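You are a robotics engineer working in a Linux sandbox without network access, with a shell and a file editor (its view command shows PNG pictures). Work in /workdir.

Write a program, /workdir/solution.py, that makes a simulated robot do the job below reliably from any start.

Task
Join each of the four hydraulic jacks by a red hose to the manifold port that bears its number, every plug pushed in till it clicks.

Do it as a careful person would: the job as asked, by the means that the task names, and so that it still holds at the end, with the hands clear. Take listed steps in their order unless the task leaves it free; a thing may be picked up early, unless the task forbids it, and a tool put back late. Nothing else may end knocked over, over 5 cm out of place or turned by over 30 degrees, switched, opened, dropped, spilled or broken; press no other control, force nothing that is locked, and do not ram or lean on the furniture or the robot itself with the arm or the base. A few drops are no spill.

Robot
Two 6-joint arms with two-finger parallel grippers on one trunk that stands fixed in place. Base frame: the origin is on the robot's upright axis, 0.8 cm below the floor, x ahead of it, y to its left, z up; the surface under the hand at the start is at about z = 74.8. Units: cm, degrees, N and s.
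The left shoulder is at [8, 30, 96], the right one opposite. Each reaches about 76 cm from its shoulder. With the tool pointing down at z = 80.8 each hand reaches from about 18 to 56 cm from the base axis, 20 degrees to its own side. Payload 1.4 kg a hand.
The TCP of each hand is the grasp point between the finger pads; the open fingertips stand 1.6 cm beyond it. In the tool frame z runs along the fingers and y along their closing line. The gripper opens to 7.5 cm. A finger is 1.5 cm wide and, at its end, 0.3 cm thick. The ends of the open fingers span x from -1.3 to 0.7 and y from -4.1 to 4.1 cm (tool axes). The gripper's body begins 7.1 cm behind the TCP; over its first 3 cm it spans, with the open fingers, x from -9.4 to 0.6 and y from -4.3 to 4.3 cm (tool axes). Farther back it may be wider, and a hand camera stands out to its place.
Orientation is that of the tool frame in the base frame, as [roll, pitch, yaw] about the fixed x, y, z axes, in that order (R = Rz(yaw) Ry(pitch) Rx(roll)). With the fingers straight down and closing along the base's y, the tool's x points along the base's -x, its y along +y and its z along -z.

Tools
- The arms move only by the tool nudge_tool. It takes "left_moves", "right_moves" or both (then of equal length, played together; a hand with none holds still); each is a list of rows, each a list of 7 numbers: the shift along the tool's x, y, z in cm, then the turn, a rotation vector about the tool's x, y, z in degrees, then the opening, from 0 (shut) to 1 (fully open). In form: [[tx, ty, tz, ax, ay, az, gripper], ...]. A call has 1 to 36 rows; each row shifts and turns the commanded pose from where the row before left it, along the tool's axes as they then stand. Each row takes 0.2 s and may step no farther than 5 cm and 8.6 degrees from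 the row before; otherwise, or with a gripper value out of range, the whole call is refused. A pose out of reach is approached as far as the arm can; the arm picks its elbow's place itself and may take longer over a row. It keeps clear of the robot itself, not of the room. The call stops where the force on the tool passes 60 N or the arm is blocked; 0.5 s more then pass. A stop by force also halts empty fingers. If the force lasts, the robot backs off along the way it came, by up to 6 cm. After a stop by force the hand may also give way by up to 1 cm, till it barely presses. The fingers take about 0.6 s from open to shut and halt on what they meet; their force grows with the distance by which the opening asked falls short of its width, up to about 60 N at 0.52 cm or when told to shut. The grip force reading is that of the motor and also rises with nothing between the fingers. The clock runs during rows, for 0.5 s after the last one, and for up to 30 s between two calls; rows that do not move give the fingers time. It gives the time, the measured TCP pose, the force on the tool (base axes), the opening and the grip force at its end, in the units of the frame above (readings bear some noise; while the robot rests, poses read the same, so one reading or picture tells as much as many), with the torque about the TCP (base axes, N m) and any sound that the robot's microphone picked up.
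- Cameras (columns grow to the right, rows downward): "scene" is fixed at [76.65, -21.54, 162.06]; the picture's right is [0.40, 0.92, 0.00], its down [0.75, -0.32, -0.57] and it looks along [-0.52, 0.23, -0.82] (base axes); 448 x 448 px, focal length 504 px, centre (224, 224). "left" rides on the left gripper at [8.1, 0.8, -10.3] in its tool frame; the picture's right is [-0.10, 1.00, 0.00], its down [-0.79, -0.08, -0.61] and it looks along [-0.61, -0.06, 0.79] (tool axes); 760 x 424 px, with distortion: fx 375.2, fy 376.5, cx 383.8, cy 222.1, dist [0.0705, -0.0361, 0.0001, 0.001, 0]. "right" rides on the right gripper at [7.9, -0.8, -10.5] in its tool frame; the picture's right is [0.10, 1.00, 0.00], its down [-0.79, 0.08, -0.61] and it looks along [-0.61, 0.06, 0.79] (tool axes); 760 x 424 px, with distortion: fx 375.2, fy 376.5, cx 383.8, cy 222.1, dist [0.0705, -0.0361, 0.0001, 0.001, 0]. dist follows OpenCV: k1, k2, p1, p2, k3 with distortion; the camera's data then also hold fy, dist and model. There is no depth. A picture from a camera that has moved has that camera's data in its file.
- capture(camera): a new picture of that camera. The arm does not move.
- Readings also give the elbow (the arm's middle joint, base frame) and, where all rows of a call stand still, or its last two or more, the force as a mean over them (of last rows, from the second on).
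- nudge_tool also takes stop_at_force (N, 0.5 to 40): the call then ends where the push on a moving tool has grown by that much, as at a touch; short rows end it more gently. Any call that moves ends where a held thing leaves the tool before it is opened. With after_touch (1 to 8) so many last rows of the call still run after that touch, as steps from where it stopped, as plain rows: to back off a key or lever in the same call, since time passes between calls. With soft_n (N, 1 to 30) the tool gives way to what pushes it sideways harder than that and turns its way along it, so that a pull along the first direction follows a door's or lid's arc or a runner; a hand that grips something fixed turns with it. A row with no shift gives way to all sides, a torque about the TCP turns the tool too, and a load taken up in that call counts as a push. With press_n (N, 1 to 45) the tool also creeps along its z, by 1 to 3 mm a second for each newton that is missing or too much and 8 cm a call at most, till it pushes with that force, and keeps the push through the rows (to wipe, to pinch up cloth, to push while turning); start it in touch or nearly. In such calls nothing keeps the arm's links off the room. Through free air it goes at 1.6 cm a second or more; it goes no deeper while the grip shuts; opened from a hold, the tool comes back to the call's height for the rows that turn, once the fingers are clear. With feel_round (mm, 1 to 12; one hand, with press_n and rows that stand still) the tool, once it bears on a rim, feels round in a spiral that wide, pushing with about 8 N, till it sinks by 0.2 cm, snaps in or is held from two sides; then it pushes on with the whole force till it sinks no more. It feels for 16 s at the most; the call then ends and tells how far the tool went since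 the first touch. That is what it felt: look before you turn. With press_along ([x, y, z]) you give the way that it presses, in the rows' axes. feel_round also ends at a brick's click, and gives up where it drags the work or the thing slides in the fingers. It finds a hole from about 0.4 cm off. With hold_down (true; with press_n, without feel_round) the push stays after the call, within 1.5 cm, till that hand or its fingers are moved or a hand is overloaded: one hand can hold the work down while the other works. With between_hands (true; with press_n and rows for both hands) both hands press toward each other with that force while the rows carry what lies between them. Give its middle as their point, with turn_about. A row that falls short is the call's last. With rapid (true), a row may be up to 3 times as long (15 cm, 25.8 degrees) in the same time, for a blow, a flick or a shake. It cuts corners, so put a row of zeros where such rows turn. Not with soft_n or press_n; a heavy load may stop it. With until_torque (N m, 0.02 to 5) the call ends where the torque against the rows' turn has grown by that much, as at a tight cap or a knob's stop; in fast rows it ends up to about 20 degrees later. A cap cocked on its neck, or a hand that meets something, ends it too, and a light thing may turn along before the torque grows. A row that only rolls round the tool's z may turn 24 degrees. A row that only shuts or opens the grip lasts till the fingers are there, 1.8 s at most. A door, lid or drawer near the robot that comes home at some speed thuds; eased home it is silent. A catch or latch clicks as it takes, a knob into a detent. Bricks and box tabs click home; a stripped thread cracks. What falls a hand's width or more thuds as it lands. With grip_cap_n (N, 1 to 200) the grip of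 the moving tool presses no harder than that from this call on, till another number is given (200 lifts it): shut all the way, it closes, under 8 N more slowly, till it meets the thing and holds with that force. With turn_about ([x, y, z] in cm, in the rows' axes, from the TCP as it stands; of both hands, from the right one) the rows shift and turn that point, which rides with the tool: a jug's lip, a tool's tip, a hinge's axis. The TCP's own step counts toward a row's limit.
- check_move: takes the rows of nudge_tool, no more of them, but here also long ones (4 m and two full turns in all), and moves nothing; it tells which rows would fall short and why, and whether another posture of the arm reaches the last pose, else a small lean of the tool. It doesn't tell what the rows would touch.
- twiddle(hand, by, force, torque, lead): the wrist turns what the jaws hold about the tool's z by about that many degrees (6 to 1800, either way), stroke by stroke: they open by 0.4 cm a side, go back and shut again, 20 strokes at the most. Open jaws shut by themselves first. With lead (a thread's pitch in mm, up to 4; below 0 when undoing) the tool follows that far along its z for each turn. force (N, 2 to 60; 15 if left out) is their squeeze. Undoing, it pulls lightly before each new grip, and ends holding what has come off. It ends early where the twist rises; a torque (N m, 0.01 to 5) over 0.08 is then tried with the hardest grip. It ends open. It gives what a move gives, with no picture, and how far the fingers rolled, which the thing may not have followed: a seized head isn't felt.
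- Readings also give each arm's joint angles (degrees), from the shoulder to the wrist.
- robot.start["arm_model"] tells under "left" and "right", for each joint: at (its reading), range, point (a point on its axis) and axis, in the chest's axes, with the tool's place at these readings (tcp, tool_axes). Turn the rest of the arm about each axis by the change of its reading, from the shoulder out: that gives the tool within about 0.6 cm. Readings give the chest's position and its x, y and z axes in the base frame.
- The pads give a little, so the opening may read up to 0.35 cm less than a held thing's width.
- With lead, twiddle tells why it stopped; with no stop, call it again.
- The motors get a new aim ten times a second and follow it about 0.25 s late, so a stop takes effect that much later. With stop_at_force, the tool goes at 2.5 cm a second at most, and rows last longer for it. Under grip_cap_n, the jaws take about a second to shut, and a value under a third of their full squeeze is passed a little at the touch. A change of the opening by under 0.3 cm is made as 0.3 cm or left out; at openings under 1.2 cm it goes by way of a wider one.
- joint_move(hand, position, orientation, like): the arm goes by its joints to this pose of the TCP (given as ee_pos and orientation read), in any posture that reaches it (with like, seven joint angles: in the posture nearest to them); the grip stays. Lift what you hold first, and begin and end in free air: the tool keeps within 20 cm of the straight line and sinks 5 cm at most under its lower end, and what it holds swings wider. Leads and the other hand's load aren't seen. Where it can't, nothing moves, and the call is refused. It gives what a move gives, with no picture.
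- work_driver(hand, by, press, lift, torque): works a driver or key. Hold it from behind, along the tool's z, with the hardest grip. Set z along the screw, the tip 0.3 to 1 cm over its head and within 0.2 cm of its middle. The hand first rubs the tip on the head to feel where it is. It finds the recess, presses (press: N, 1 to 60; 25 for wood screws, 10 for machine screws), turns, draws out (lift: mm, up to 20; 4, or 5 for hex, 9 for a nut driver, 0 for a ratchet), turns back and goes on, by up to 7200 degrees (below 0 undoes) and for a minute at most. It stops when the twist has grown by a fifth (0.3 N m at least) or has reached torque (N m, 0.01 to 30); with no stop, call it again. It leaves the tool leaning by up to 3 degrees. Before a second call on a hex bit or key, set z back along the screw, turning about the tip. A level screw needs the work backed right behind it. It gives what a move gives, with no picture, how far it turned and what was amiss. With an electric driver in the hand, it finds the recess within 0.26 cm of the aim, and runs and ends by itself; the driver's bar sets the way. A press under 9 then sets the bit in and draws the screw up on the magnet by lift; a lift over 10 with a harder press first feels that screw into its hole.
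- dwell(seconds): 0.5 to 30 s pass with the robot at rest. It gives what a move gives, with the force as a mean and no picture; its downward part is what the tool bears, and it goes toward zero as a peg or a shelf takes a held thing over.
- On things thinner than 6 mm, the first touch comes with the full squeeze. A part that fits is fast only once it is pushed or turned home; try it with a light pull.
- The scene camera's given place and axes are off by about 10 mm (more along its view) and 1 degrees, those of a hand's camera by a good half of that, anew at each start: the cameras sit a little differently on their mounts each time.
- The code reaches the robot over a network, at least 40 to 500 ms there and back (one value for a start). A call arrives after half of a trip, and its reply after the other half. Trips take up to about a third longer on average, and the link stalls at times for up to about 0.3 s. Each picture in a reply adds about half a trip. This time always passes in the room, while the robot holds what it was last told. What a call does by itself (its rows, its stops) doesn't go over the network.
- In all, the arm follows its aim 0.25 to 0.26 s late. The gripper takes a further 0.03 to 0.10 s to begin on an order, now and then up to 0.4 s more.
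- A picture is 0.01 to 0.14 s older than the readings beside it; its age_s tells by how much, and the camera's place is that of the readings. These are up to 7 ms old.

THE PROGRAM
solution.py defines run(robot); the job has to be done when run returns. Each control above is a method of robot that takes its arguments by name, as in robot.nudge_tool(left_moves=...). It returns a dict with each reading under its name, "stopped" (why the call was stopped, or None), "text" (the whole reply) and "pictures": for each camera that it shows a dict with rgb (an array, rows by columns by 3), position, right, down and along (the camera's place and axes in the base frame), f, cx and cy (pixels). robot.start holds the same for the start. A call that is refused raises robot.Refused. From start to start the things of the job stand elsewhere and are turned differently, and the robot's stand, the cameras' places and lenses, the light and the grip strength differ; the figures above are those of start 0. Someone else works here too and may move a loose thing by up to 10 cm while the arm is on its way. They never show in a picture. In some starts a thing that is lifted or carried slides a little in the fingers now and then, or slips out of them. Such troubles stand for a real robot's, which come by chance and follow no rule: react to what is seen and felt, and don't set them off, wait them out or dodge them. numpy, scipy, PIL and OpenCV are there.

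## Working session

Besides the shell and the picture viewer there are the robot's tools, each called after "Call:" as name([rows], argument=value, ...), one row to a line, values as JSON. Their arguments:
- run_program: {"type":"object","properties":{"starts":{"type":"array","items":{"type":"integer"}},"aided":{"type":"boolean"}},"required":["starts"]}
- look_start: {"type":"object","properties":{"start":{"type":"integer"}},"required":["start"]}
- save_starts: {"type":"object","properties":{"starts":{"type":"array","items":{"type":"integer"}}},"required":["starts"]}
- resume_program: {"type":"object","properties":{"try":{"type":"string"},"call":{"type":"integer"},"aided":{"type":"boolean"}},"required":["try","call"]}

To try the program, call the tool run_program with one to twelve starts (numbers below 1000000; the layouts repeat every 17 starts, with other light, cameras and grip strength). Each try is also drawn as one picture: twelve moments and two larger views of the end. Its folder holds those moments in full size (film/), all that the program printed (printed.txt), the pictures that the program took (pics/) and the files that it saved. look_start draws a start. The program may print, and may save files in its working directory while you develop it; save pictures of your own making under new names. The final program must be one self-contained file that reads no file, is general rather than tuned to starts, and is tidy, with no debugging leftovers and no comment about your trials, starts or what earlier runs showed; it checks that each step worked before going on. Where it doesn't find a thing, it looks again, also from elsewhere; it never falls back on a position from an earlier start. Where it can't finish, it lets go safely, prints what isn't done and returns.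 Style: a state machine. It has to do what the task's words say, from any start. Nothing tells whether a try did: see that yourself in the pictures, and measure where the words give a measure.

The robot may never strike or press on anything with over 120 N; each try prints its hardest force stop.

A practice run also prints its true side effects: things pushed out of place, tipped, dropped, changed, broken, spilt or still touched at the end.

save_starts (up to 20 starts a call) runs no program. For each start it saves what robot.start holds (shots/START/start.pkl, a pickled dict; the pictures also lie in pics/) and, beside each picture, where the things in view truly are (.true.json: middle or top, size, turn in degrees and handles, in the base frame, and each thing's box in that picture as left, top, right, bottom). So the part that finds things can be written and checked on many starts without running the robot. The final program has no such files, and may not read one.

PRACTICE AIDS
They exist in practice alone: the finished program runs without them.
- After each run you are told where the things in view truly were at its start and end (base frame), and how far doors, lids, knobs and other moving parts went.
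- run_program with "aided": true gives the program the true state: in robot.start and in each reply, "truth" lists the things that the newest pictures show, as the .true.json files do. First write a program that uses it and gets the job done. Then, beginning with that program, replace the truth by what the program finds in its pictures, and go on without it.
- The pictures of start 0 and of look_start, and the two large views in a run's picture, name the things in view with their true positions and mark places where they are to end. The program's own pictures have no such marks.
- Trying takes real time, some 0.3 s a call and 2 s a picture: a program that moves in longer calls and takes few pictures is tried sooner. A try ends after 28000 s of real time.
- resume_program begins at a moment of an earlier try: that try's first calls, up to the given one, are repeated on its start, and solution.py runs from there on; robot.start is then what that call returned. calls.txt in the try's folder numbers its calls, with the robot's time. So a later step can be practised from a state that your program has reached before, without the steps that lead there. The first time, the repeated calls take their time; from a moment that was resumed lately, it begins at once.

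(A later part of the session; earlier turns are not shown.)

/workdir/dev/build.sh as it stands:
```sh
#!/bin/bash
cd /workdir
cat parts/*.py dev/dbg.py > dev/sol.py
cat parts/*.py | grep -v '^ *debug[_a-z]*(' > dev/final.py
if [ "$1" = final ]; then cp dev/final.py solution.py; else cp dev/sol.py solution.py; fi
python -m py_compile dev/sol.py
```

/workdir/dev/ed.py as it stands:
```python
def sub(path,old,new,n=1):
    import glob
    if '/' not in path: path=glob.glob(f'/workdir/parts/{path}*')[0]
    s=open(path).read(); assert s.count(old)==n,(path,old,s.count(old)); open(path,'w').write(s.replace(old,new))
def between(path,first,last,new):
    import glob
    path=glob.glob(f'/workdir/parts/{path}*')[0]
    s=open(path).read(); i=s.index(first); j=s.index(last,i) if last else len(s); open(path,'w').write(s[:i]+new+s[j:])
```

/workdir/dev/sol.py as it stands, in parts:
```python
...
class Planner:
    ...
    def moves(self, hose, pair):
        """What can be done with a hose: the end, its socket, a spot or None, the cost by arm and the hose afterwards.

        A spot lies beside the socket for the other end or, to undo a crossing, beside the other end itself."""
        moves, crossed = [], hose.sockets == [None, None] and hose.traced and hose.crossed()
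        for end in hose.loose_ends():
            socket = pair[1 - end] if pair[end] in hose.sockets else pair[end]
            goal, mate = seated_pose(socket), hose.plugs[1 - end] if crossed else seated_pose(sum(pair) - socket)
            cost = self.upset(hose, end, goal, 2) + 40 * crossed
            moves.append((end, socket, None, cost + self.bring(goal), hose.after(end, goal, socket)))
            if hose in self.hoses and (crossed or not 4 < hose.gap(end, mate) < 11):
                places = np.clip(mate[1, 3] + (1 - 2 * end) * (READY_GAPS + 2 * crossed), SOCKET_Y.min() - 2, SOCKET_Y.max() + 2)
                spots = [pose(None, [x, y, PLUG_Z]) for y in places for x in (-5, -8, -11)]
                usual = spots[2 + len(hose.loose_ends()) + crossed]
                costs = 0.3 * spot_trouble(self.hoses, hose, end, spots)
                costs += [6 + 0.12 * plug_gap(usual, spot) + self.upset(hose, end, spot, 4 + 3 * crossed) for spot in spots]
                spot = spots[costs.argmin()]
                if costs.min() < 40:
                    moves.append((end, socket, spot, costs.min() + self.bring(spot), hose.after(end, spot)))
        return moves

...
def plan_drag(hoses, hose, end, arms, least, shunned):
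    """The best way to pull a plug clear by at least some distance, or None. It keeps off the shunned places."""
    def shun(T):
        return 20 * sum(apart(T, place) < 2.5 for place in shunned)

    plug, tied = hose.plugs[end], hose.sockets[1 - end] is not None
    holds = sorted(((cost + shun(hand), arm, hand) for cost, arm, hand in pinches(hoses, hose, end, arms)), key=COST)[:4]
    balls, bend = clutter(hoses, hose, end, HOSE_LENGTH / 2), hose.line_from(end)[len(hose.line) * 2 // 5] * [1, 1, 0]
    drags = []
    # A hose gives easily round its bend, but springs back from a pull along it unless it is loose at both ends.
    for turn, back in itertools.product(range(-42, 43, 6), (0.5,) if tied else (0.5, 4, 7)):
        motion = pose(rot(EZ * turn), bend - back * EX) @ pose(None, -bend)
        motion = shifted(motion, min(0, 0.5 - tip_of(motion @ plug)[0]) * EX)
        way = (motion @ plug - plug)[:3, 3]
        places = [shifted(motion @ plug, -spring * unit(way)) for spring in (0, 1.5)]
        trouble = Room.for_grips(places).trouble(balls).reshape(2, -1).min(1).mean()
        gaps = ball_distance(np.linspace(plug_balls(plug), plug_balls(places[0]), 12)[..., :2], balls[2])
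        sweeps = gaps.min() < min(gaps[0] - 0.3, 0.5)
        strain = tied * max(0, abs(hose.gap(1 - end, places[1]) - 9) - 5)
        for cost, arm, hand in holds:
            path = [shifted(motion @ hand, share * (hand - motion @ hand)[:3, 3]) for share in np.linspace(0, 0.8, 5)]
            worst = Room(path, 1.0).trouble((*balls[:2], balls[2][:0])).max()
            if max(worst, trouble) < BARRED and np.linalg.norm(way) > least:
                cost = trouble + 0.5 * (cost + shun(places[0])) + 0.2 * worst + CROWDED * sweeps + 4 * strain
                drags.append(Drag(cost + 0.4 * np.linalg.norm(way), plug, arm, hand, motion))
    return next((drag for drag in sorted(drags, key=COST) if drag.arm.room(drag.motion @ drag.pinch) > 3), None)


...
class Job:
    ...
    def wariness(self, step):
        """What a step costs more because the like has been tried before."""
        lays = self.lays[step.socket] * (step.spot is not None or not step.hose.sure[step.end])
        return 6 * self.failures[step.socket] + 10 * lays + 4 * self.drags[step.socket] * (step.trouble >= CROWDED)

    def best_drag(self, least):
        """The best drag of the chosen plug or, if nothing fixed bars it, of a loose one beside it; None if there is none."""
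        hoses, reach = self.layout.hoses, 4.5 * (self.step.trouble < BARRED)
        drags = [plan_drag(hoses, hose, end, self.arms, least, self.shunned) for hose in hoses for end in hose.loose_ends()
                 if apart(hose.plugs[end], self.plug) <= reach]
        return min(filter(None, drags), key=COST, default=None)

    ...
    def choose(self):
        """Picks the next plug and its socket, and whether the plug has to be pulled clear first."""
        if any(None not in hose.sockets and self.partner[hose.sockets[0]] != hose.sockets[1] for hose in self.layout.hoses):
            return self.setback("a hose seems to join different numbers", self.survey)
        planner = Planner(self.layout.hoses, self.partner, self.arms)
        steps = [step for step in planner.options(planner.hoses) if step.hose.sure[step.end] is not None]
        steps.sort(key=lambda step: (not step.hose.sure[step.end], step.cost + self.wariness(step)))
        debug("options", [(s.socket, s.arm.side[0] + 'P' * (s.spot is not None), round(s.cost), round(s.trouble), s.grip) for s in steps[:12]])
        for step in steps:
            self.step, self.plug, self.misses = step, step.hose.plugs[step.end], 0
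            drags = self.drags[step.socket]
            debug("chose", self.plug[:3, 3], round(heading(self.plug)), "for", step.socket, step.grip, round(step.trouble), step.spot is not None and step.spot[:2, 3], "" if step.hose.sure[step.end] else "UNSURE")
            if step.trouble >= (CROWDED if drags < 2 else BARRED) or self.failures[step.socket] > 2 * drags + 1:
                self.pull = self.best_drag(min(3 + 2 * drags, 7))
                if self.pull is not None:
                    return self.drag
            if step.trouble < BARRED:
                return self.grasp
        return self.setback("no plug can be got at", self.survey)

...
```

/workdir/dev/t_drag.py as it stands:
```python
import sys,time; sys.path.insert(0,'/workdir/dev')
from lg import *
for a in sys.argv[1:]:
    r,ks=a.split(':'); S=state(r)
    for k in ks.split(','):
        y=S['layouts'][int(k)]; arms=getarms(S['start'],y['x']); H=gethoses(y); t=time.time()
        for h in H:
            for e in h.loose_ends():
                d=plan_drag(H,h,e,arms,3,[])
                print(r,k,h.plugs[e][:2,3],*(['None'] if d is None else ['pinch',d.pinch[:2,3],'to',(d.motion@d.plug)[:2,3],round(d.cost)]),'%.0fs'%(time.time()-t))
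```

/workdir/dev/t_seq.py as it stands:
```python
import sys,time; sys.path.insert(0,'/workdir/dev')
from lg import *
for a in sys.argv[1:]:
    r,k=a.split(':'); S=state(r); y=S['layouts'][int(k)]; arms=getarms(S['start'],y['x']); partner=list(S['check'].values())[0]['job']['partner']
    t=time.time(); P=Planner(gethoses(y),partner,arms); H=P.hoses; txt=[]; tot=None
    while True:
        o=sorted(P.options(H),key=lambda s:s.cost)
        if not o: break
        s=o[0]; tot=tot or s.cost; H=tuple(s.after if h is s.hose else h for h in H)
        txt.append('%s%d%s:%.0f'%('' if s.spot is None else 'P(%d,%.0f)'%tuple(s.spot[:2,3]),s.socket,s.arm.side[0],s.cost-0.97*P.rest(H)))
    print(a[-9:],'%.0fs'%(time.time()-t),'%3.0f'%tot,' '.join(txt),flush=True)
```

```bash
cd /workdir/dev && cat > /tmp/e4.py <<'EOF'
from ed import *
sub('g_space','+ 40 * crossed','+ 70 * crossed')
sub('g_space','+ 4 * strain','+ 6 * strain')
sub('g_space','range(-42, 43, 6)','range(-42, 43, 3)')
sub('g_space','for spring in (0, 1.5)]','for spring in (0.3, 1.3)]')
sub('h_job','10 * lays + 4','10 * lays ** 2 + 4')
sub('h_job','self.best_drag(min(3 + 2 * drags, 7))','self.best_drag(2 + 2.5 * (drags % 3))')
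EOF
PYTHONPATH=/workdir/dev python /tmp/e4.py; cd ..; bash dev/build.sh
python dev/t_drag.py 023_start17:9,11 023_start31:10 023_start23:8; python dev/t_seq.py $(for r in $(cat dev/firsts.txt); do echo $r:0; done) 023_start17:0; python dev/t_miss.py 023 | tail -32
```

```text
023_start17 9 [-2.25 13.38] pinch [-5.53 13.01] to [-3.62 16.85] 1 1s
023_start17 9 [ -2.03 -27.63] pinch [-10.75 -21.31] to [ -5.21 -30.64] 63 2s
023_start17 11 [-2.25 13.36] pinch [-5.54 13.17] to [-3.61 16.86] 2 1s
023_start17 11 [ -2.1  -28.53] pinch [ -8.06 -24.61] to [ -2.24 -19.79] 62 2s
023_start31 10 [-2.24 16.77] pinch [-5.52 17.1 ] to [-2.93 13.22] 5 1s
023_start31 10 [-1.84 20.37] pinch [-4.86 19.04] to [-3.07 11.66] 37 1s
023_start23 8 [-0.52 17.33] pinch [-7.05 16.64] to [-2.21 13.81] 5 1s
023_start23 8 [-2.18 19.28] pinch [-5.47 19.4 ] to [-4.88 12.55] 34 3s
_start0:0 7s  72 P(-8,12)1l:8 2l:2 0l:4 3l:7 1l:1 P(-5,-12)6r:18 7r:0 5r:1 4r:43 6r:1
_start1:0 6s  25 P(-8,-12)6r:8 7r:0 4r:1 5r:0 6r:1 P(-5,20)3l:11 0l:0 3l:2 1l:4 2l:3
_start2:0 8s  46 P(-8,-11)5l:7 P(-8,12)1l:8 0l:0 3l:2 2l:0 1l:1 P(-11,-20)4r:15 7r:4 4r:1 5r:1 6r:15
_start3:0 7s  40 P(-8,12)1l:7 P(-8,18)3l:7 0l:0 3l:2 2l:1 1l:1 4r:7 7r:19 6r:0 5r:2
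_start4:0 5s  23 7r:3 5r:1 4r:5 6r:1 2l:0 0l:1 3l:12 1l:2
_start5:0 5s  16 2l:0 0l:1 3l:4 1l:2 P(-8,-10)5r:7 7r:1 4r:1 5r:0 6r:1
_start6:0 6s  44 0l:1 2l:3 3l:2 1l:5 7r:1 4r:6 5r:33 6r:1
_start7:0 5s  22 P(-8,-20)4r:8 5r:0 7r:1 4r:2 6r:1 P(-11,13)1l:8 0l:0 3l:1 2l:2 1l:1
_start8:0 5s  35 P(-8,12)1l:9 0l:1 3l:1 2l:0 1l:1 P(-8,-10)5r:6 P(-5,-20)4r:19 7r:0 4r:1 5r:0 6r:2
_start9:0 5s  25 P(-5,-12)6r:8 7r:0 4r:3 5l:2 6r:1 P(-8,20)3l:9 0l:0 3l:1 1l:1 2l:3
start10:0 5s  27 P(-8,12)1l:10 0l:2 3l:2 2l:2 1l:3 7r:0 5l:2 4l:8 6r:1
start11:0 4s  13 5r:0 7r:1 4r:6 6r:1 2l:0 0l:2 3l:4 1l:1
start12:0 5s  19 2l:0 0l:2 3l:4 1l:1 P(-8,-13)6r:7 5r:0 7r:1 4r:4 6r:1
start13:0 6s  59 P(-8,12)1l:7 2l:0 3l:5 0l:15 1l:1 P(-8,-13)6r:9 5r:0 7r:10 4r:20 6r:1
start14:0 6s  54 P(-8,12)1l:7 0l:0 2l:26 3l:5 1l:1 P(-8,-12)6r:9 5r:1 7r:6 4r:3 6r:3
start15:0 6s  17 0l:0 3l:3 2l:0 1l:1 P(-8,-12)6r:8 7r:0 4r:1 5r:5 6r:1
start16:0 4s  36 7r:0 5r:2 4r:2 6r:3 P(-8,12)1l:8 0l:1 2l:3 3l:22 1l:2
start17:0 8s  72 P(-8,18)3l:8 2l:0 0l:2 3l:2 1l:5 P(-5,-6)4r:7 7r:3 P(-5,-14)6r:8 6r:7 5r:2 4r:47
MISS t20 3 (0, 30)0 v51 held q 0.96 n 7 tip [-0.21 -0.07 0. ] ang [6.81 0.06 0.22] H [ 1.16 -0.01 -0.87] tilt 29.5 w 2.04
REC  t23 435 3 (-12, 30)7 v120 lifted [ 0.1 -0.06 0.22] 0.0 | None
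REC  t23 639 3 (0, 30)39 v148 lifted [-0.07 -0.01 0.23] 2.11 | v149 held q 0.82 n 5 tip [-3.58 8.81 -0.81] ang [ 2.43 -0.49 -32.49] H [ 1.29 0.01 -1.39] tilt 29.8 w 2.11
REC  t23 775 1 (0, 36)0 v178 carried [ 0.13 -0.09 0.09] | v187 held q 0.72 n 5 tip [-1.21 0.09 -0.36] ang [-1.84 3.36 0.61] H [ 0.44 -0.01 -0.88] tilt 46.8 w 2.11
REC  t23 805 1 (-24, 30)0 v190 lifted [-0.03 0.08 0.12] 2.54 | None
MISS t24 4 (0, 30)1 v50 held q 0.91 n 5 tip [-0.52 0.03 0.04] ang [-6.22 0.38 0.01] H [ 1.37 -0.02 -0.77] tilt 29.9 w 2.08
MISS t25 0 (0, 30)0 v38 held q 0.96 n 4 tip [-0.58 0.02 -0.05] ang [0.46 0.19 0.03] H [ 1.27 -0.01 -0.94] tilt 29.0 w 2.1
MISS t25 1 (0, 36)0 v85 held q 0.91 n 5 tip [-0.49 0.04 0.1 ] ang [57.93 -0.02 0.08] H [ 1.11 0.01 -0.76] tilt 36.4 w 2.1
REC  t25 465 7 (0, 30)0 v116 carried [0.1 0.02 0.02] | v116 held q 0.89 n 2 tip [-9.92 -7.3 -0.77] ang [ -0.29 0.86 -18.7 ] H [ 1.3 0.01 -0.92] tilt 30.8 w 2.1
REC  t25 554 4 (0, 36)1 v138 carried [-0.31 -0.43 -0.11] | v142 held q 0.77 n 4 tip [-0.88 -0.35 -0.66] ang [-2.88 2.69 -0.94] H [ 0.24 0.04 -0.93] tilt 46.0 w 2.1
MISS t26 4 (0, 30)0 v42 held q 0.83 n 7 tip [-0.55 -0.12 -0.07] ang [0.14 0.35 0. ] H [ 1.2 0.06 -0.87] tilt 29.6 w 2.07
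MISS t27 5 (0, 30)5 v110 held q 0.96 n 6 tip [-0.45 -0. -0.05] ang [-0.42 0.86 -0.02] H [ 1.2 -0.01 -0.87] tilt 30.0 w 2.11
MISS t27 5 (0, 30)5 v125 held q 0.98 n 6 tip [-0.48 0.04 -0.01] ang [-0.43 0.06 -0.24] H [ 1.2 -0.01 -0.9 ] tilt 29.5 w 2.11
MISS t27 4 (0, 30)5 v162 held q 0.89 n 4 tip [-0.45 -0.06 0. ] ang [-3.98 -0.19 -0.3 ] H [ 1.35 -0.01 -0.79] tilt 29.0 w 2.09
MISS t27 4 (0, 30)5 v175 held q 0.91 n 4 tip [-0.44 -0.08 -0.08] ang [-4.12 0.28 -0.66] H [ 1.34 -0.01 -0.8 ] tilt 29.2 w 2.09
REC  t27 579 6 (0, 36)1 v202 carried [-0.12 0.11 0.07] | v205 held q 0.72 n 5 tip [-1.62 -0.22 -0.35] ang [4.21 2.52 0.51] H [ 0.11 0.03 -0.91] tilt 46.1 w 2.11
REC  t31 154 0 (0, 30)0 v19 lifted [0.04 0.18 0.01] 0.0 | None
MISS t31 4 (0, 36)0 v84 held q 0.7 n 4 tip [-0.5 0.08 -0.04] ang [-3.87 -1.15 0.52] H [ 0.86 0.06 -0.83] tilt 42.5 w 2.06
MISS t31 4 (0, 36)0 v97 held q 0.72 n 4 tip [-0.49 0.02 -0.06] ang [-2.87 -0.22 0.66] H [ 0.88 0.07 -0.84] tilt 42.7 w 2.06
MISS t31 4 (0, 36)0 v114 held q 0.74 n 4 tip [-0.69 -0.02 -0.39] ang [-1.84 0.79 0.67] H [ 0.7 0.06 -0.83] tilt 43.9 w 2.06
MISS t31 4 (0, 36)0 v127 held q 0.7 n 4 tip [-0.68 -0.15 0.12] ang [-3.52 -1. 1.5 ] H [ 0.71 0.07 -0.79] tilt 43.0 w 2.06
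MISS t31 4 (0, 36)0 v144 held q 0.69 n 4 tip [-0.44 0.09 -0.25] ang [39.5 -0. 0.12] H [ 0.91 0.07 -0.85] tilt 43.6 w 2.04
MISS t31 4 (0, 36)0 v161 held q 0.71 n 4 tip [-0.53 -0.22 -0.23] ang [39.91 0.11 -0.19] H [ 0.87 0.05 -0.86] tilt 44.5 w 2.04
REC  t31 634 4 (0, 36)0 v78 carried [-0.2 -0.61 -0.59] | v169 held q 0.7 n 5 tip [-1.44 0.07 0.06] ang [39.55 -0.67 0.21] H [ 1.13 0.05 -0.9 ] tilt 44.3 w 2.04
REC  t33 182 3 (0, 30)0 v33 carried [-0.01 0.18 -0.11] | v42 held q 0.85 n 5 tip [-0.29 0.29 1.04] ang [ 60.3 -13.31 2.11] H [ 0.96 -0.01 -0.75] tilt 28.8 w 2.05
MISS t33 4 (0, 36)0 v153 held q 0.98 n 5 tip [-0.47 0.04 -0.01] ang [-5.42 0.12 0.32] H [ 0.99 0. -0.47] tilt 33.6 w 2.05
20 28 3 0.0 0.88
28 32 89 10.0 0.92
32 35 4 1.0 0.94
35 38 7 1.0 0.93
38 41 0 0.0 
41 50 8 7.0 0.7
```

```bash
cd /workdir && for s in "24 50" "26 42" "27 110" "27 162"; do set -- $s; grep -n "" runs/023_start$1/log.txt | awk -v v=$2 '{n=substr($4,2)+0; if ($4 ~ /^v/ && n>=v-2 && n<=v+6) print}' | grep -v "==" | sed -E 's/^[0-9]+: +//; s/ c[0-9]+ / /; s/ +/ /g; s/\[ /[/g; s/ \]/]/g; s/ H \[.*//' | cut -c1-90; echo; done
```

```text
226 v48 held q 0.91 n 4 tip [-2.01 -0.15 -0.16] ang [-4.26 4.27 -0.87]
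228 v49 held q 0.89 n 4 tip [-0.86 -0.05 -0.29] ang [-5.96 0.08 -0.52]
230 v50 held q 0.91 n 5 tip [-0.52 0.03 0.04] ang [-6.22 0.38 0.01]
232 v51 held q 0.91 n 5 tip [-0.01 -0.15 -0.33] ang [-6.2 0.89 0.09]
234 v52 held q 0.94 n 5 tip [-0.08 -0.17 -0.41] ang [-5.4 1.65 0.22]
236 v53 held q 0.96 n 5 tip [-0.05 -0.15 -0.48] ang [-5.36 0.78 -0.1]
238 v53 push 3 () kept 3 click 0 trim [0. 0. 0.]
238 v54 held q 0.94 n 5 tip [-0.02 -0.12 -0.52] ang [-5.63 0.87 0.13]
239 v54 push 7 () kept 7 click 0 trim [0. -0.46 -0.01]
239 v55 held q 0.96 n 5 tip [0.02 -0.14 -0.5] ang [-6.11 0.31 -0.09]
241 v55 MISS 4
241 v56 held q 0.96 n 5 tip [0. -0.13 -0.48] ang [-5.87 0.29 -0.02]

181 v40 held q 0.93 n 6 tip [-0.3 -0.07 0.1] ang [0.33 0.55 -0.2]
182 v41 held q 0.92 n 6 tip [-0.35 -0.08 -0.25] ang [-0.39 -0.57 -0.17]
183 v42 held q 0.83 n 7 tip [-0.55 -0.12 -0.07] ang [0.14 0.35 0.]
185 v43 held q 0.89 n 7 tip [-0.18 0.48 0.07] ang [0.76 0.64 0.41]
187 v44 held q 0.9 n 7 tip [-0.17 0.3 -0.2] ang [0.51 0.86 0.95]
189 v45 held q 0.93 n 6 tip [-0.09 -0.12 -0.56] ang [-0.85 1.14 0.45]
190 v45 push 3 () kept 3 click 0 trim [0. 0. 0.]
190 v46 held q 0.89 n 6 tip [-0.05 -0.16 -0.7] ang [-0.78 0.17 -0.22]
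191 v46 push 7 () kept 7 click 0 trim [0. -0.36 0.06]
191 v47 held q 0.98 n 6 tip [-0.07 -0.17 -0.65] ang [-0.13 0.15 -0.12]
193 v47 MISS 4
193 v48 held q 0.96 n 5 tip [-0.05 -0.19 -0.69] ang [-0.42 0.43 -0.22]

379 v108 held q 0.91 n 6 tip [-0.21 -0.15 0.05] ang [-2.13 0.16 -0.09]
380 v109 held q 0.85 n 6 tip [-0.42 0.2 -0.14] ang [-0.31 -0.22 0.57]
381 v110 held q 0.96 n 6 tip [-0.45 -0. -0.05] ang [-0.42 0.86 -0.02]
383 v111 held q 0.96 n 6 tip [-0. -0.24 -0.17] ang [-0.25 -0.1 -0.84]
384 v112 held q 0.96 n 6 tip [-0.07 -0.04 -0.32] ang [-0.37 1.27 -0.2]
386 v113 held q 0.94 n 6 tip [-0.04 0.12 -0.41] ang [-0.08 0.9 -0.24]
387 v113 push 3 () kept 3 click 0 trim [0. 0. 0.]
387 v114 held q 0.96 n 6 tip [-0.1 0.13 -0.39] ang [-0.01 1.11 -0.15]
388 v114 push 7 () kept 7 click 0 trim [0. -0.62 0.12]
388 v115 held q 0.94 n 6 tip [-0.09 0.17 -0.43] ang [0.14 0.34 0.01]
390 v115 MISS 5
390 v116 held q 0.89 n 6 tip [-0.06 0.17 -0.46] ang [-1. 0.21 -0.28]

497 v160 held q 0.9 n 4 tip [-0.57 0.23 -0.08] ang [-4.08 0.51 0.58]
498 v161 held q 0.89 n 4 tip [-0.19 0.06 0.1] ang [-3.41 0.1 0.65]
499 v162 held q 0.89 n 4 tip [-0.45 -0.06 0.] ang [-3.98 -0.19 -0.3]
501 v163 held q 0.87 n 4 tip [-0.18 -0.31 -0.08] ang [-4.09 0.56 -0.74]
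502 v164 held q 0.89 n 4 tip [-0.21 -0.22 -0.27] ang [-3.32 1.47 -0.9]
504 v165 held q 0.85 n 4 tip [-0.26 0.1 -0.41] ang [-4.16 2.02 0.04]
505 v165 push 3 () kept 3 click 0 trim [0. 0. 0.]
505 v166 held q 0.85 n 4 tip [-0.09 0.14 -0.54] ang [-3.82 0.93 0.03]
506 v166 push 7 () kept 7 click 0 trim [0. -0.6 0.01]
506 v167 held q 0.91 n 4 tip [-0.06 0.14 -0.52] ang [-3.56 0.48 -0.11]
508 v167 MISS 4
508 v168 held q 0.94 n 4 tip [-0.14 0.15 -0.5] ang [-2.77 0.43 -0.28]
```

Call:
run_program(starts=[34,51,68,40,57,48,65,47,36,37,42,50])

```text
start 34: the program ran to its end; ended at 995 s after 748 calls; force stops 0; side effects: none; picture: runs/025_start34/film.png
truly, at the start (base frame, cm): red hydraulic hose middle [30.1, 24.3, 75.4]; hose plug middle [41.9, 24.1, 75.8], turned -74.0 degrees; hose plug middle [40.6, 29.7, 75.8], turned -80.0 degrees; red hydraulic hose middle [34.3, 7.8, 75.4]; hose plug middle [45.2, 3.1, 75.8], turned -98.0 degrees; hose plug middle [46.2, 10.1, 75.8], turned -93.0 degrees; red hydraulic hose middle [28.6, -2.8, 75.5]; hose plug middle [39.3, -0.6, 75.9], turned 111.0 degrees; hose plug middle [39.7, -4.9, 75.8], turned 72.0 degrees; red hydraulic hose middle [28.0, -16.8, 76.9]; hose plug middle [38.3, -15.6, 75.8], turned 108.0 degrees; hose plug middle [37.4, -23.3, 75.8], turned 66.0 degrees; top plate middle [40.5, 41.0, 75.9], turned -88.0 degrees; candle holder middle [33.5, 56.3, 76.0], turned -88.0 degrees
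truly, at the end (base frame, cm): red hydraulic hose middle [37.6, 14.5, 78.4]; hose plug middle [48.0, 3.6, 79.6], turned -89.0 degrees; hose plug middle [47.3, 26.2, 79.6], turned -87.0 degrees; red hydraulic hose middle [36.3, 12.2, 78.2]; hose plug middle [47.8, 8.1, 79.6], turned -88.0 degrees; hose plug middle [47.5, 17.2, 79.6], turned -88.0 degrees; red hydraulic hose middle [37.1, -10.0, 78.6]; hose plug middle [48.5, -14.7, 79.6], turned 91.0 degrees; hose plug middle [48.3, -5.7, 79.6], turned 92.0 degrees; red hydraulic hose middle [38.7, -12.7, 78.7]; hose plug middle [48.1, -1.1, 79.6], turned -87.0 degrees; hose plug middle [48.9, -23.7, 79.6], turned -90.0 degrees; top plate middle [40.5, 41.0, 75.9], turned -88.0 degrees
154 MISS 0
378 SETBACK the plug slipped out of the fingers
403 SETBACK a plug could not be pulled clear
434 SETBACK a plug could not be pulled clear
464 SETBACK a plug could not be pulled clear
584 SETBACK a plug could not be pulled clear
610 SETBACK the fingers did not get down to the plug
647 SETBACK the fingers did not get down to the plug
679 SETBACK a plug could not be pulled clear
763 SETBACK a plug could not be pulled clear
789 SETBACK a plug could not be pulled clear
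816 SETBACK a plug could not be pulled clear
842 SETBACK a plug could not be pulled clear
871 SETBACK a plug could not be pulled clear
919 SETBACK the plug was not held well
All four jacks are joined to their ports.
995 2:19 0:19m 1:28 5:19 6:28 7:19 3:28 4:19 views 232 real 1618 cpu 184

start 51: the program ran to its end; ended at 938 s after 661 calls; force stops 0; side effects: none; picture: runs/025_start51/film.png
truly, at the start (base frame, cm): red hydraulic hose middle [30.0, 24.3, 75.4]; hose plug middle [41.9, 24.1, 75.8], turned -75.0 degrees; hose plug middle [40.6, 29.7, 75.8], turned -81.0 degrees; red hydraulic hose middle [34.3, 7.8, 75.4]; hose plug middle [45.2, 3.1, 75.8], turned -99.0 degrees; hose plug middle [46.2, 10.1, 75.8], turned -92.0 degrees; red hydraulic hose middle [28.6, -2.7, 75.5]; hose plug middle [39.4, -0.7, 75.9], turned 109.0 degrees; hose plug middle [39.7, -5.0, 75.8], turned 71.0 degrees; red hydraulic hose middle [27.9, -16.2, 76.9]; hose plug middle [38.3, -15.5, 75.8], turned 105.0 degrees; hose plug middle [37.1, -22.8, 75.8], turned 64.0 degrees; top plate middle [40.5, 41.0, 75.9], turned -88.0 degrees; gear wheel middle [24.8, 46.0, 75.5], turned -68.0 degrees; candle holder middle [33.5, 56.3, 76.0], turned -88.0 degrees
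truly, at the end (base frame, cm): red hydraulic hose middle [37.6, 14.5, 78.4]; hose plug middle [48.0, 3.6, 79.6], turned -89.0 degrees; hose plug middle [47.2, 26.2, 79.6], turned -87.0 degrees; red hydraulic hose middle [36.4, 12.1, 78.2]; hose plug middle [47.8, 8.1, 79.6], turned -88.0 degrees; hose plug middle [47.5, 17.2, 79.6], turned -88.0 degrees; red hydraulic hose middle [38.4, -12.7, 80.2]; hose plug middle [48.9, -23.7, 79.6], turned 90.0 degrees; hose plug middle [48.1, -1.1, 79.6], turned 93.0 degrees; red hydraulic hose middle [37.3, -10.4, 78.8]; hose plug middle [48.6, -14.8, 79.6], turned 91.0 degrees; hose plug middle [48.2, -5.7, 79.7], turned 93.0 degrees; gear wheel middle [24.8, 46.0, 75.5], turned -68.0 degrees; top plate middle [40.5, 41.0, 75.9], turned -88.0 degrees
208 SETBACK the plug was not held well
277 SETBACK a plug could not be pulled clear
439 SETBACK a plug could not be pulled clear
737 MISS 6
866 SETBACK a plug could not be pulled clear
All four jacks are joined to their ports.
938 2:34 0:34 1:28 7:19 4:28 6:19m 5:28 3:28 views 203 real 1490 cpu 195

start 68: the program ran to its end; ended at 817 s after 551 calls; force stops 0; side effects: none; picture: runs/025_start68/film.png
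truly, at the start (base frame, cm): red hydraulic hose middle [30.0, 24.3, 75.4]; hose plug middle [41.9, 24.1, 75.8], turned -74.0 degrees; hose plug middle [40.6, 29.7, 75.8], turned -80.0 degrees; red hydraulic hose middle [34.3, 7.8, 75.4]; hose plug middle [45.2, 3.1, 75.8], turned -99.0 degrees; hose plug middle [46.1, 10.1, 75.8], turned -93.0 degrees; red hydraulic hose middle [28.7, -2.8, 75.5]; hose plug middle [39.4, -0.7, 75.9], turned 110.0 degrees; hose plug middle [39.7, -5.6, 75.8], turned 68.0 degrees; red hydraulic hose middle [28.0, -16.7, 76.9]; hose plug middle [38.3, -15.6, 75.8], turned 107.0 degrees; hose plug middle [37.3, -23.2, 75.8], turned 66.0 degrees; top plate middle [40.5, 41.0, 75.9], turned -88.0 degrees; gear wheel middle [24.8, 46.0, 75.5], turned -68.0 degrees; filter candle middle [30.8, 53.4, 82.0], turned -88.0 degrees; candle holder middle [33.5, 56.3, 76.0], turned -88.0 degrees
truly, at the end (base frame, cm): red hydraulic hose middle [37.6, 14.6, 78.4]; hose plug middle [48.0, 3.5, 79.6], turned -89.0 degrees; hose plug middle [47.3, 26.2, 79.6], turned -88.0 degrees; red hydraulic hose middle [36.3, 12.0, 78.2]; hose plug middle [47.8, 8.1, 79.6], turned -88.0 degrees; hose plug middle [47.5, 17.2, 79.6], turned -87.0 degrees; red hydraulic hose middle [38.7, -13.1, 78.9]; hose plug middle [48.9, -23.7, 79.6], turned 90.0 degrees; hose plug middle [48.1, -1.1, 79.6], turned 93.0 degrees; red hydraulic hose middle [37.5, -11.2, 78.1]; hose plug middle [48.3, -5.7, 79.6], turned -88.0 degrees; hose plug middle [48.6, -14.8, 79.6], turned -89.0 degrees; filter candle middle [30.8, 53.4, 82.0], turned -88.0 degrees; gear wheel middle [24.8, 46.0, 75.5], turned -68.0 degrees; filter candle middle [36.4, 53.6, 82.0], turned -88.0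 degrees; top plate middle [40.5, 41.0, 75.9], turned -88.0 degrees
473 SETBACK a plug could not be pulled clear
502 SETBACK a plug could not be pulled clear
741 SETBACK a plug could not be pulled clear
All four jacks are joined to their ports.
817 2:34 0:28 1:28 7:28 3:28 4:28 6:28 5:28 views 174 real 1322 cpu 134

start 40: the program ran to its end; ended at 780 s after 697 calls; force stops 0; side effects: none; picture: runs/025_start40/film.png
truly, at the start (base frame, cm): red hydraulic hose middle [29.9, 27.3, 74.4]; hose plug middle [41.6, 32.1, 74.8], turned -52.0 degrees; hose plug middle [33.0, 39.7, 74.8], turned -29.0 degrees; red hydraulic hose middle [27.6, 8.8, 74.7]; hose plug middle [36.4, 15.2, 74.9], turned -20.0 degrees; hose plug middle [34.9, 17.6, 74.8], turned -54.0 degrees; red hydraulic hose middle [27.2, -3.2, 74.5]; hose plug middle [38.1, -0.7, 74.8], turned 111.0 degrees; hose plug middle [38.2, -4.8, 75.0], turned 72.0 degrees; red hydraulic hose middle [31.5, -12.2, 74.4]; hose plug middle [43.4, -11.7, 74.8], turned -102.0 degrees; hose plug middle [42.1, -17.5, 74.8], turned -102.0 degrees; top plate middle [39.5, 51.3, 74.9], turned -88.0 degrees; filter candle middle [35.4, 63.9, 81.0], turned -88.0 degrees
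truly, at the end (base frame, cm): red hydraulic hose middle [36.5, 24.9, 77.8]; hose plug middle [46.9, 13.9, 78.6], turned -90.0 degrees; hose plug middle [46.3, 36.5, 78.6], turned -87.0 degrees; red hydraulic hose middle [35.7, 23.4, 77.2]; hose plug middle [46.8, 18.4, 78.6], turned -87.0 degrees; hose plug middle [46.5, 27.6, 78.6], turned -89.0 degrees; red hydraulic hose middle [36.0, -0.3, 77.4]; hose plug middle [47.5, -4.4, 78.6], turned 91.0 degrees; hose plug middle [47.2, 4.6, 78.6], turned 92.0 degrees; red hydraulic hose middle [37.4, -2.4, 77.7]; hose plug middle [47.1, 9.2, 78.6], turned -87.0 degrees; hose plug middle [47.8, -13.4, 78.6], turned -89.0 degrees; top plate middle [39.5, 51.3, 74.9], turned -88.0 degrees
297 MISS 3
406 MISS 5
424 MISS 5
441 MISS 5
580 SETBACK a plug could not be pulled clear
606 SETBACK a plug could not be pulled clear
634 SETBACK the fingers did not get down to the plug
670 SETBACK the plug was not held well
711 MISS 4
734 MISS 4
All four jacks are joined to their ports.
780 0:19 2:28 3:19m 1:28 5:28mmm 7:19 6:28 4:19mm views 256 real 1399 cpu 151

start 57: the program ran to its end; ended at 635 s after 504 calls; force stops 0; side effects: none; picture: runs/025_start57/film.png
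truly, at the start (base frame, cm): red hydraulic hose middle [29.9, 27.3, 74.4]; hose plug middle [41.6, 32.1, 74.8], turned -53.0 degrees; hose plug middle [33.0, 39.7, 74.8], turned -29.0 degrees; red hydraulic hose middle [27.3, 8.6, 74.5]; hose plug middle [36.8, 13.9, 74.9], turned -26.0 degrees; hose plug middle [35.0, 17.2, 74.8], turned -56.0 degrees; red hydraulic hose middle [27.3, 1.9, 74.8]; hose plug middle [38.7, 3.9, 74.8], turned -96.0 degrees; hose plug middle [38.8, -1.0, 74.8], turned -90.0 degrees; red hydraulic hose middle [31.5, -12.2, 74.4]; hose plug middle [43.4, -11.7, 74.8], turned -102.0 degrees; hose plug middle [42.1, -17.5, 74.8], turned -102.0 degrees; top plate middle [39.5, 51.3, 74.9], turned -88.0 degrees; gear wheel middle [23.8, 56.4, 74.5], turned -68.0 degrees; filter candle middle [29.8, 63.7, 81.0], turned -88.0 degrees; filter candle middle [35.4, 63.9, 81.0], turned -88.0 degrees
truly, at the end (base frame, cm): red hydraulic hose middle [36.5, 24.9, 77.7]; hose plug middle [47.0, 13.9, 78.6], turned -89.0 degrees; hose plug middle [46.3, 36.5, 78.6], turned -87.0 degrees; red hydraulic hose middle [35.7, 23.4, 77.0]; hose plug middle [46.8, 18.4, 78.6], turned -88.0 degrees; hose plug middle [46.5, 27.5, 78.7], turned -88.0 degrees; red hydraulic hose middle [36.1, -0.2, 76.9]; hose plug middle [47.3, 4.7, 78.6], turned -88.0 degrees; hose plug middle [47.5, -4.4, 78.6], turned -88.0 degrees; red hydraulic hose middle [37.3, -2.3, 77.8]; hose plug middle [47.1, 9.2, 78.6], turned -87.0 degrees; hose plug middle [47.7, -13.4, 78.6], turned -90.0 degrees; gear wheel middle [23.8, 56.4, 74.5], turned -68.0 degrees; filter candle middle [29.8, 63.7, 81.0], turned -88.0 degrees; top plate middle [39.5, 51.3, 74.9], turned -88.0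 degrees; filter candle middle [35.4, 63.9, 81.0], turned -88.0 degrees
179 MISS 7
547 SETBACK a plug could not be pulled clear
586 MISS 4
All four jacks are joined to their ports.
635 5:28 7:19m 6:28 0:19 2:34 3:28 1:34 4:28m views 184 real 1064 cpu 107

start 48: the program ran to its end; ended at 717 s after 495 calls; force stops 0; side effects: none; picture: runs/025_start48/film.png
truly, at the start (base frame, cm): red hydraulic hose middle [27.3, 10.0, 74.9]; hose plug middle [38.9, 12.1, 75.1], turned -67.0 degrees; hose plug middle [36.8, 16.9, 75.1], turned -68.0 degrees; red hydraulic hose middle [24.6, 2.0, 75.1]; hose plug middle [32.4, -6.8, 75.1], turned -122.0 degrees; hose plug middle [35.9, -1.9, 75.1], turned -123.0 degrees; red hydraulic hose middle [31.1, -6.4, 74.6]; hose plug middle [42.3, -10.2, 75.1], turned -123.0 degrees; hose plug middle [39.1, -15.2, 75.1], turned -123.0 degrees; red hydraulic hose middle [24.3, -26.9, 74.6]; hose plug middle [36.0, -28.9, 75.1], turned -115.0 degrees; hose plug middle [33.5, -34.4, 75.1], turned -115.0 degrees; filter candle middle [43.0, 45.3, 81.3], turned -103.0 degrees; gear wheel middle [35.4, 39.6, 74.8], turned -83.0 degrees; filter candle middle [48.5, 44.0, 81.3], turned -103.0 degrees; filter candle middle [44.2, 50.7, 81.3], turned -103.0 degrees
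truly, at the end (base frame, cm): red hydraulic hose middle [39.9, 5.9, 77.3]; hose plug middle [47.1, -7.3, 78.9], turned -104.0 degrees; hose plug middle [52.1, 14.8, 78.9], turned -101.0 degrees; red hydraulic hose middle [38.0, 4.3, 78.0]; hose plug middle [48.1, -2.8, 78.9], turned -103.0 degrees; hose plug middle [50.1, 6.0, 79.0], turned -103.0 degrees; red hydraulic hose middle [33.1, -18.2, 77.2]; hose plug middle [45.1, -16.3, 78.9], turned -103.0 degrees; hose plug middle [43.1, -25.2, 78.9], turned -103.0 degrees; red hydraulic hose middle [33.8, -20.8, 78.0]; hose plug middle [46.1, -11.9, 78.9], turned -101.0 degrees; hose plug middle [41.1, -33.9, 78.9], turned -103.0 degrees; top plate middle [49.3, 30.8, 75.2], turned -103.0 degrees
283 MISS 5
All four jacks are joined to their ports.
717 0:28 5:28m 3:28 7:28 4:34 6:28 2:28 1:34 views 175 real 1205 cpu 124

start 65: the program ran to its end; ended at 844 s after 616 calls; force stops 0; side effects: none; picture: runs/025_start65/film.png
truly, at the start (base frame, cm): red hydraulic hose middle [27.3, 10.0, 74.9]; hose plug middle [38.9, 12.2, 75.1], turned -66.0 degrees; hose plug middle [36.8, 16.8, 75.1], turned -68.0 degrees; red hydraulic hose middle [24.6, 2.0, 75.1]; hose plug middle [32.4, -6.8, 75.1], turned -122.0 degrees; hose plug middle [35.9, -1.9, 75.1], turned -123.0 degrees; red hydraulic hose middle [31.1, -6.4, 74.6]; hose plug middle [42.3, -10.2, 75.1], turned -123.0 degrees; hose plug middle [39.1, -15.2, 75.1], turned -123.0 degrees; red hydraulic hose middle [24.3, -26.9, 74.6]; hose plug middle [36.0, -28.9, 75.1], turned -115.0 degrees; hose plug middle [33.5, -34.4, 75.1], turned -115.0 degrees; filter candle middle [43.0, 45.3, 81.3], turned -103.0 degrees; gear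 wheel middle [35.4, 39.6, 74.8], turned -83.0 degrees; filter candle middle [48.5, 44.0, 81.3], turned -103.0 degrees; filter candle middle [44.2, 50.7, 81.3], turned -103.0 degrees
truly, at the end (base frame, cm): red hydraulic hose middle [39.8, 5.9, 77.4]; hose plug middle [47.1, -7.3, 78.9], turned -104.0 degrees; hose plug middle [52.1, 14.8, 78.9], turned -101.0 degrees; red hydraulic hose middle [38.0, 4.1, 77.8]; hose plug middle [48.1, -2.8, 78.9], turned -103.0 degrees; hose plug middle [50.1, 6.1, 79.0], turned -103.0 degrees; red hydraulic hose middle [33.2, -18.1, 77.1]; hose plug middle [45.1, -16.3, 78.9], turned -103.0 degrees; hose plug middle [43.1, -25.1, 78.9], turned -104.0 degrees; red hydraulic hose middle [33.8, -20.8, 77.9]; hose plug middle [46.1, -11.8, 78.9], turned -102.0 degrees; hose plug middle [41.1, -33.9, 78.9], turned -104.0 degrees; gear wheel middle [35.4, 39.6, 74.8], turned -83.0 degrees; top plate middle [49.3, 30.8, 75.2], turned -103.0 degrees
462 SETBACK a plug could not be pulled clear
480 SETBACK there is no room for the fingers
498 SETBACK there is no room for the fingers
514 SETBACK there is no room for the fingers
530 SETBACK there is no room for the fingers
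607 SETBACK a plug could not be pulled clear
778 SETBACK a plug could not be pulled clear
All four jacks are joined to their ports.
844 0:19 5:34 7:28 4:28 6:28 3:28 2:28 1:28 views 205 real 1327 cpu 164

start 47: the program ran to its end; ended at 637 s after 541 calls; force stops 0; side effects: none; picture: runs/025_start47/film.png
truly, at the start (base frame, cm): red hydraulic hose middle [27.1, 25.1, 73.7]; hose plug middle [35.3, 16.4, 74.1], turned -122.0 degrees; hose plug middle [38.5, 21.5, 74.1], turned -122.0 degrees; red hydraulic hose middle [33.3, 2.2, 73.7]; hose plug middle [44.7, -0.9, 74.1], turned -90.0 degrees; hose plug middle [44.8, 5.1, 74.1], turned -90.0 degrees; red hydraulic hose middle [33.5, -15.5, 73.7]; hose plug middle [43.2, -5.7, 74.1], turned -60.0 degrees; hose plug middle [45.2, -22.8, 74.1], turned -106.0 degrees; red hydraulic hose middle [23.8, -23.4, 73.7]; hose plug middle [35.5, -25.0, 74.1], turned -112.0 degrees; hose plug middle [33.3, -30.5, 74.1], turned -112.0 degrees
truly, at the end (base frame, cm): red hydraulic hose middle [39.3, 11.9, 77.1]; hose plug middle [48.6, -0.1, 78.0], turned -95.0 degrees; hose plug middle [50.1, 22.5, 78.0], turned -93.0 degrees; red hydraulic hose middle [38.0, 9.8, 76.4]; hose plug middle [48.9, 4.5, 78.0], turned -94.0 degrees; hose plug middle [49.5, 13.6, 78.0], turned -94.0 degrees; red hydraulic hose middle [36.4, -13.1, 76.3]; hose plug middle [48.0, -9.3, 78.0], turned -94.0 degrees; hose plug middle [47.3, -18.4, 78.0], turned -94.0 degrees; red hydraulic hose middle [37.4, -15.4, 77.1]; hose plug middle [48.3, -4.8, 78.0], turned -92.0 degrees; hose plug middle [46.7, -27.3, 78.0], turned -95.0 degrees; filter candle middle [36.5, 51.2, 80.3], turned -94.0 degrees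; gear wheel middle [29.8, 44.5, 73.9], turned -74.0 degrees; filter candle middle [42.1, 50.9, 80.3], turned -94.0 degrees; filter candle middle [36.9, 56.8, 80.3], turned -94.0 degrees
154 MISS 2
591 MISS 5
All four jacks are joined to their ports.
637 2:28m 3:28 0:28 1:28 7:19 4:34 6:34 5:34m views 196 real 1109 cpu 133

start 36: the program ran to its end; ended at 702 s after 494 calls; force stops 0; side effects: none; picture: runs/025_start36/film.png
truly, at the start (base frame, cm): red hydraulic hose middle [35.2, 20.2, 74.7]; hose plug middle [46.4, 16.2, 75.2], turned -95.0 degrees; hose plug middle [47.0, 22.1, 75.2], turned -95.0 degrees; red hydraulic hose middle [30.8, -5.3, 74.7]; hose plug middle [42.7, -4.9, 75.2], turned -73.0 degrees; hose plug middle [40.9, 0.8, 75.2], turned -73.0 degrees; red hydraulic hose middle [30.9, -14.6, 74.7]; hose plug middle [43.1, -10.6, 75.2], turned -87.0 degrees; hose plug middle [40.9, -22.6, 75.2], turned -113.0 degrees; red hydraulic hose middle [31.5, -29.1, 74.7]; hose plug middle [41.9, -34.1, 75.2], turned -129.0 degrees; hose plug middle [39.9, -36.9, 75.2], turned -118.0 degrees; filter candle middle [39.1, 48.6, 81.3], turned -97.0 degrees; gear wheel middle [32.1, 42.2, 74.9], turned -77.0 degrees; filter candle middle [44.7, 48.0, 81.3], turned -97.0 degrees; top plate middle [46.9, 34.9, 75.3], turned -97.0 degrees
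truly, at the end (base frame, cm): red hydraulic hose middle [40.0, 9.2, 78.0]; hose plug middle [48.7, -3.2, 79.0], turned -98.0 degrees; hose plug middle [51.3, 19.2, 79.0], turned -96.0 degrees; red hydraulic hose middle [38.5, 7.1, 77.3]; hose plug middle [49.2, 1.3, 79.0], turned -97.0 degrees; hose plug middle [50.3, 10.4, 79.0], turned -97.0 degrees; red hydraulic hose middle [35.9, -15.5, 77.3]; hose plug middle [47.6, -12.4, 79.0], turned -97.0 degrees; hose plug middle [46.5, -21.4, 79.0], turned -97.0 degrees; red hydraulic hose middle [36.8, -17.9, 78.1]; hose plug middle [48.1, -7.9, 79.0], turned -96.0 degrees; hose plug middle [45.4, -30.3, 79.0], turned -98.0 degrees; top plate middle [46.9, 34.9, 75.3], turned -97.0 degrees
581 SETBACK a plug could not be pulled clear
All four jacks are joined to their ports.
702 0:28 2:28 3:28 1:28 5:28 7:28 4:28 6:34 views 161 real 1108 cpu 137

start 37: the program ran to its end; ended at 694 s after 469 calls; force stops 0; side effects: none; picture: runs/025_start37/film.png
truly, at the start (base frame, cm): red hydraulic hose middle [27.9, 25.1, 75.5]; hose plug middle [38.6, 19.9, 75.9], turned -102.0 degrees; hose plug middle [39.8, 25.8, 75.9], turned -102.0 degrees; red hydraulic hose middle [28.3, 4.1, 75.5]; hose plug middle [34.0, -6.1, 75.9], turned -134.0 degrees; hose plug middle [38.7, -2.1, 75.9], turned -136.0 degrees; red hydraulic hose middle [36.9, -14.4, 75.5]; hose plug middle [49.0, -11.6, 75.9], turned -100.0 degrees; hose plug middle [47.2, -21.0, 75.9], turned -94.0 degrees; red hydraulic hose middle [37.7, -31.9, 75.5]; hose plug middle [48.5, -27.1, 75.9], turned -81.0 degrees; hose plug middle [49.5, -33.0, 75.9], turned -81.0 degrees; top plate middle [39.1, 36.9, 76.1], turned -83.0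 degrees; gear wheel middle [23.0, 40.3, 75.7], turned -63.0 degrees
truly, at the end (base frame, cm): red hydraulic hose middle [38.7, 10.3, 78.6]; hose plug middle [50.2, 0.4, 79.8], turned -84.0 degrees; hose plug middle [47.3, 22.8, 79.8], turned -82.0 degrees; red hydraulic hose middle [37.9, 7.7, 78.4]; hose plug middle [49.7, 4.9, 79.8], turned -83.0 degrees; hose plug middle [48.5, 13.9, 79.8], turned -82.0 degrees; red hydraulic hose middle [40.9, -14.8, 78.0]; hose plug middle [51.4, -8.9, 79.8], turned -81.0 degrees; hose plug middle [52.6, -17.9, 79.8], turned -82.0 degrees; red hydraulic hose middle [42.3, -16.9, 78.9]; hose plug middle [50.7, -4.3, 79.8], turned -81.0 degrees; hose plug middle [53.8, -26.7, 79.8], turned -83.0 degrees; gear wheel middle [23.0, 40.3, 75.7], turned -63.0 degrees; top plate middle [39.1, 36.9, 76.1], turned -83.0 degrees
298 SETBACK the plug was not held well
All four jacks are joined to their ports.
694 0:34 3:28 4:19 7:19 6:34 5:19 2:28 1:28 views 156 real 1088 cpu 140

start 42: the program ran to its end; ended at 522 s after 457 calls; force stops 0; side effects: none; picture: runs/025_start42/film.png
truly, at the start (base frame, cm): red hydraulic hose middle [29.6, 20.3, 75.4]; hose plug middle [42.2, 23.3, 75.8], turned -61.0 degrees; hose plug middle [33.7, 32.3, 75.8], turned -36.0 degrees; red hydraulic hose middle [31.6, -0.3, 75.4]; hose plug middle [43.9, 0.4, 75.8], turned -69.0 degrees; hose plug middle [40.3, 8.2, 75.8], turned -64.0 degrees; red hydraulic hose middle [32.1, -15.1, 75.4]; hose plug middle [42.3, -9.2, 75.8], turned -73.0 degrees; hose plug middle [43.5, -13.3, 75.8], turned -66.0 degrees; red hydraulic hose middle [29.3, -25.2, 75.4]; hose plug middle [41.0, -24.5, 75.8], turned -103.0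 degrees; hose plug middle [40.3, -29.1, 75.8], turned -93.0 degrees; top plate middle [41.3, 43.4, 75.9], turned -88.0 degrees; gear wheel middle [25.7, 48.4, 75.5], turned -68.0 degrees; candle holder middle [34.4, 58.7, 76.0], turned -88.0 degrees
truly, at the end (base frame, cm): red hydraulic hose middle [38.3, 16.9, 78.7]; hose plug middle [48.7, 5.9, 79.6], turned -89.0 degrees; hose plug middle [48.0, 28.5, 79.6], turned -87.0 degrees; red hydraulic hose middle [37.2, 14.6, 78.0]; hose plug middle [48.6, 10.5, 79.6], turned -88.0 degrees; hose plug middle [48.3, 19.6, 79.7], turned -88.0 degrees; red hydraulic hose middle [37.9, -8.2, 78.0]; hose plug middle [49.0, -3.3, 79.6], turned -88.0 degrees; hose plug middle [49.3, -12.4, 79.6], turned -88.0 degrees; red hydraulic hose middle [39.2, -10.4, 78.8]; hose plug middle [48.9, 1.3, 79.6], turned -87.0 degrees; hose plug middle [49.5, -21.3, 79.6], turned -89.0 degrees; gear wheel middle [25.7, 48.4, 75.5], turned -68.0 degrees; top plate middle [41.3, 43.4, 75.9], turned -88.0 degrees
All four jacks are joined to their ports.
522 0:34 2:34 3:28 1:34 7:28 4:28 5:34 6:28 views 163 real 913 cpu 106

start 50: the program ran to its end; ended at 1083 s after 643 calls; force stops 0; side effects: none; picture: runs/025_start50/film.png
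truly, at the start (base frame, cm): red hydraulic hose middle [30.0, 24.4, 74.3]; hose plug middle [41.5, 21.6, 74.7], turned -89.0 degrees; hose plug middle [41.4, 27.6, 74.7], turned -89.0 degrees; red hydraulic hose middle [29.6, 1.8, 74.3]; hose plug middle [41.2, 4.1, 74.7], turned -64.0 degrees; hose plug middle [38.6, 9.5, 74.7], turned -64.0 degrees; red hydraulic hose middle [29.4, -6.5, 74.6]; hose plug middle [40.3, -1.3, 74.7], turned -78.0 degrees; hose plug middle [40.8, -6.3, 74.7], turned -72.0 degrees; red hydraulic hose middle [26.5, -10.3, 74.4]; hose plug middle [36.3, -16.5, 74.8], turned -138.0 degrees; hose plug middle [33.3, -19.8, 74.7], turned -129.0 degrees; filter candle middle [26.6, 55.3, 80.9], turned -84.0 degrees; filter candle middle [32.1, 55.8, 80.9], turned -84.0 degrees; filter candle middle [26.0, 60.9, 80.9], turned -84.0 degrees; filter candle middle [31.6, 61.4, 80.9], turned -84.0 degrees
truly, at the end (base frame, cm): red hydraulic hose middle [35.9, 17.0, 77.6]; hose plug middle [47.1, 6.8, 78.5], turned -86.0 degrees; hose plug middle [44.9, 29.2, 78.5], turned -83.0 degrees; red hydraulic hose middle [35.0, 14.7, 76.8]; hose plug middle [46.7, 11.3, 78.6], turned -84.0 degrees; hose plug middle [45.7, 20.3, 78.5], turned -84.0 degrees; red hydraulic hose middle [37.5, -9.6, 77.4]; hose plug middle [48.0, -2.5, 78.5], turned -83.0 degrees; hose plug middle [49.0, -11.5, 78.5], turned -84.0 degrees; red hydraulic hose middle [39.7, -10.2, 77.4]; hose plug middle [47.6, 2.1, 78.5], turned -84.0 degrees; hose plug middle [49.9, -20.4, 78.5], turned -86.0 degrees; top plate middle [37.1, 43.6, 74.9], turned -84.0 degrees
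231 SETBACK the plug slipped out of the fingers
628 SETBACK a plug could not be pulled clear
676 SETBACK a plug could not be pulled clear
771 SETBACK a plug could not be pulled clear
879 SETBACK a plug could not be pulled clear
923 SETBACK the plug was not held well
994 SETBACK a plug could not be pulled clear
All four jacks are joined to their ports.
1082 7:19 4:28 0:19 6:15 3:28 1:15 2:28 5:11 views 197 real 1507 cpu 126
```

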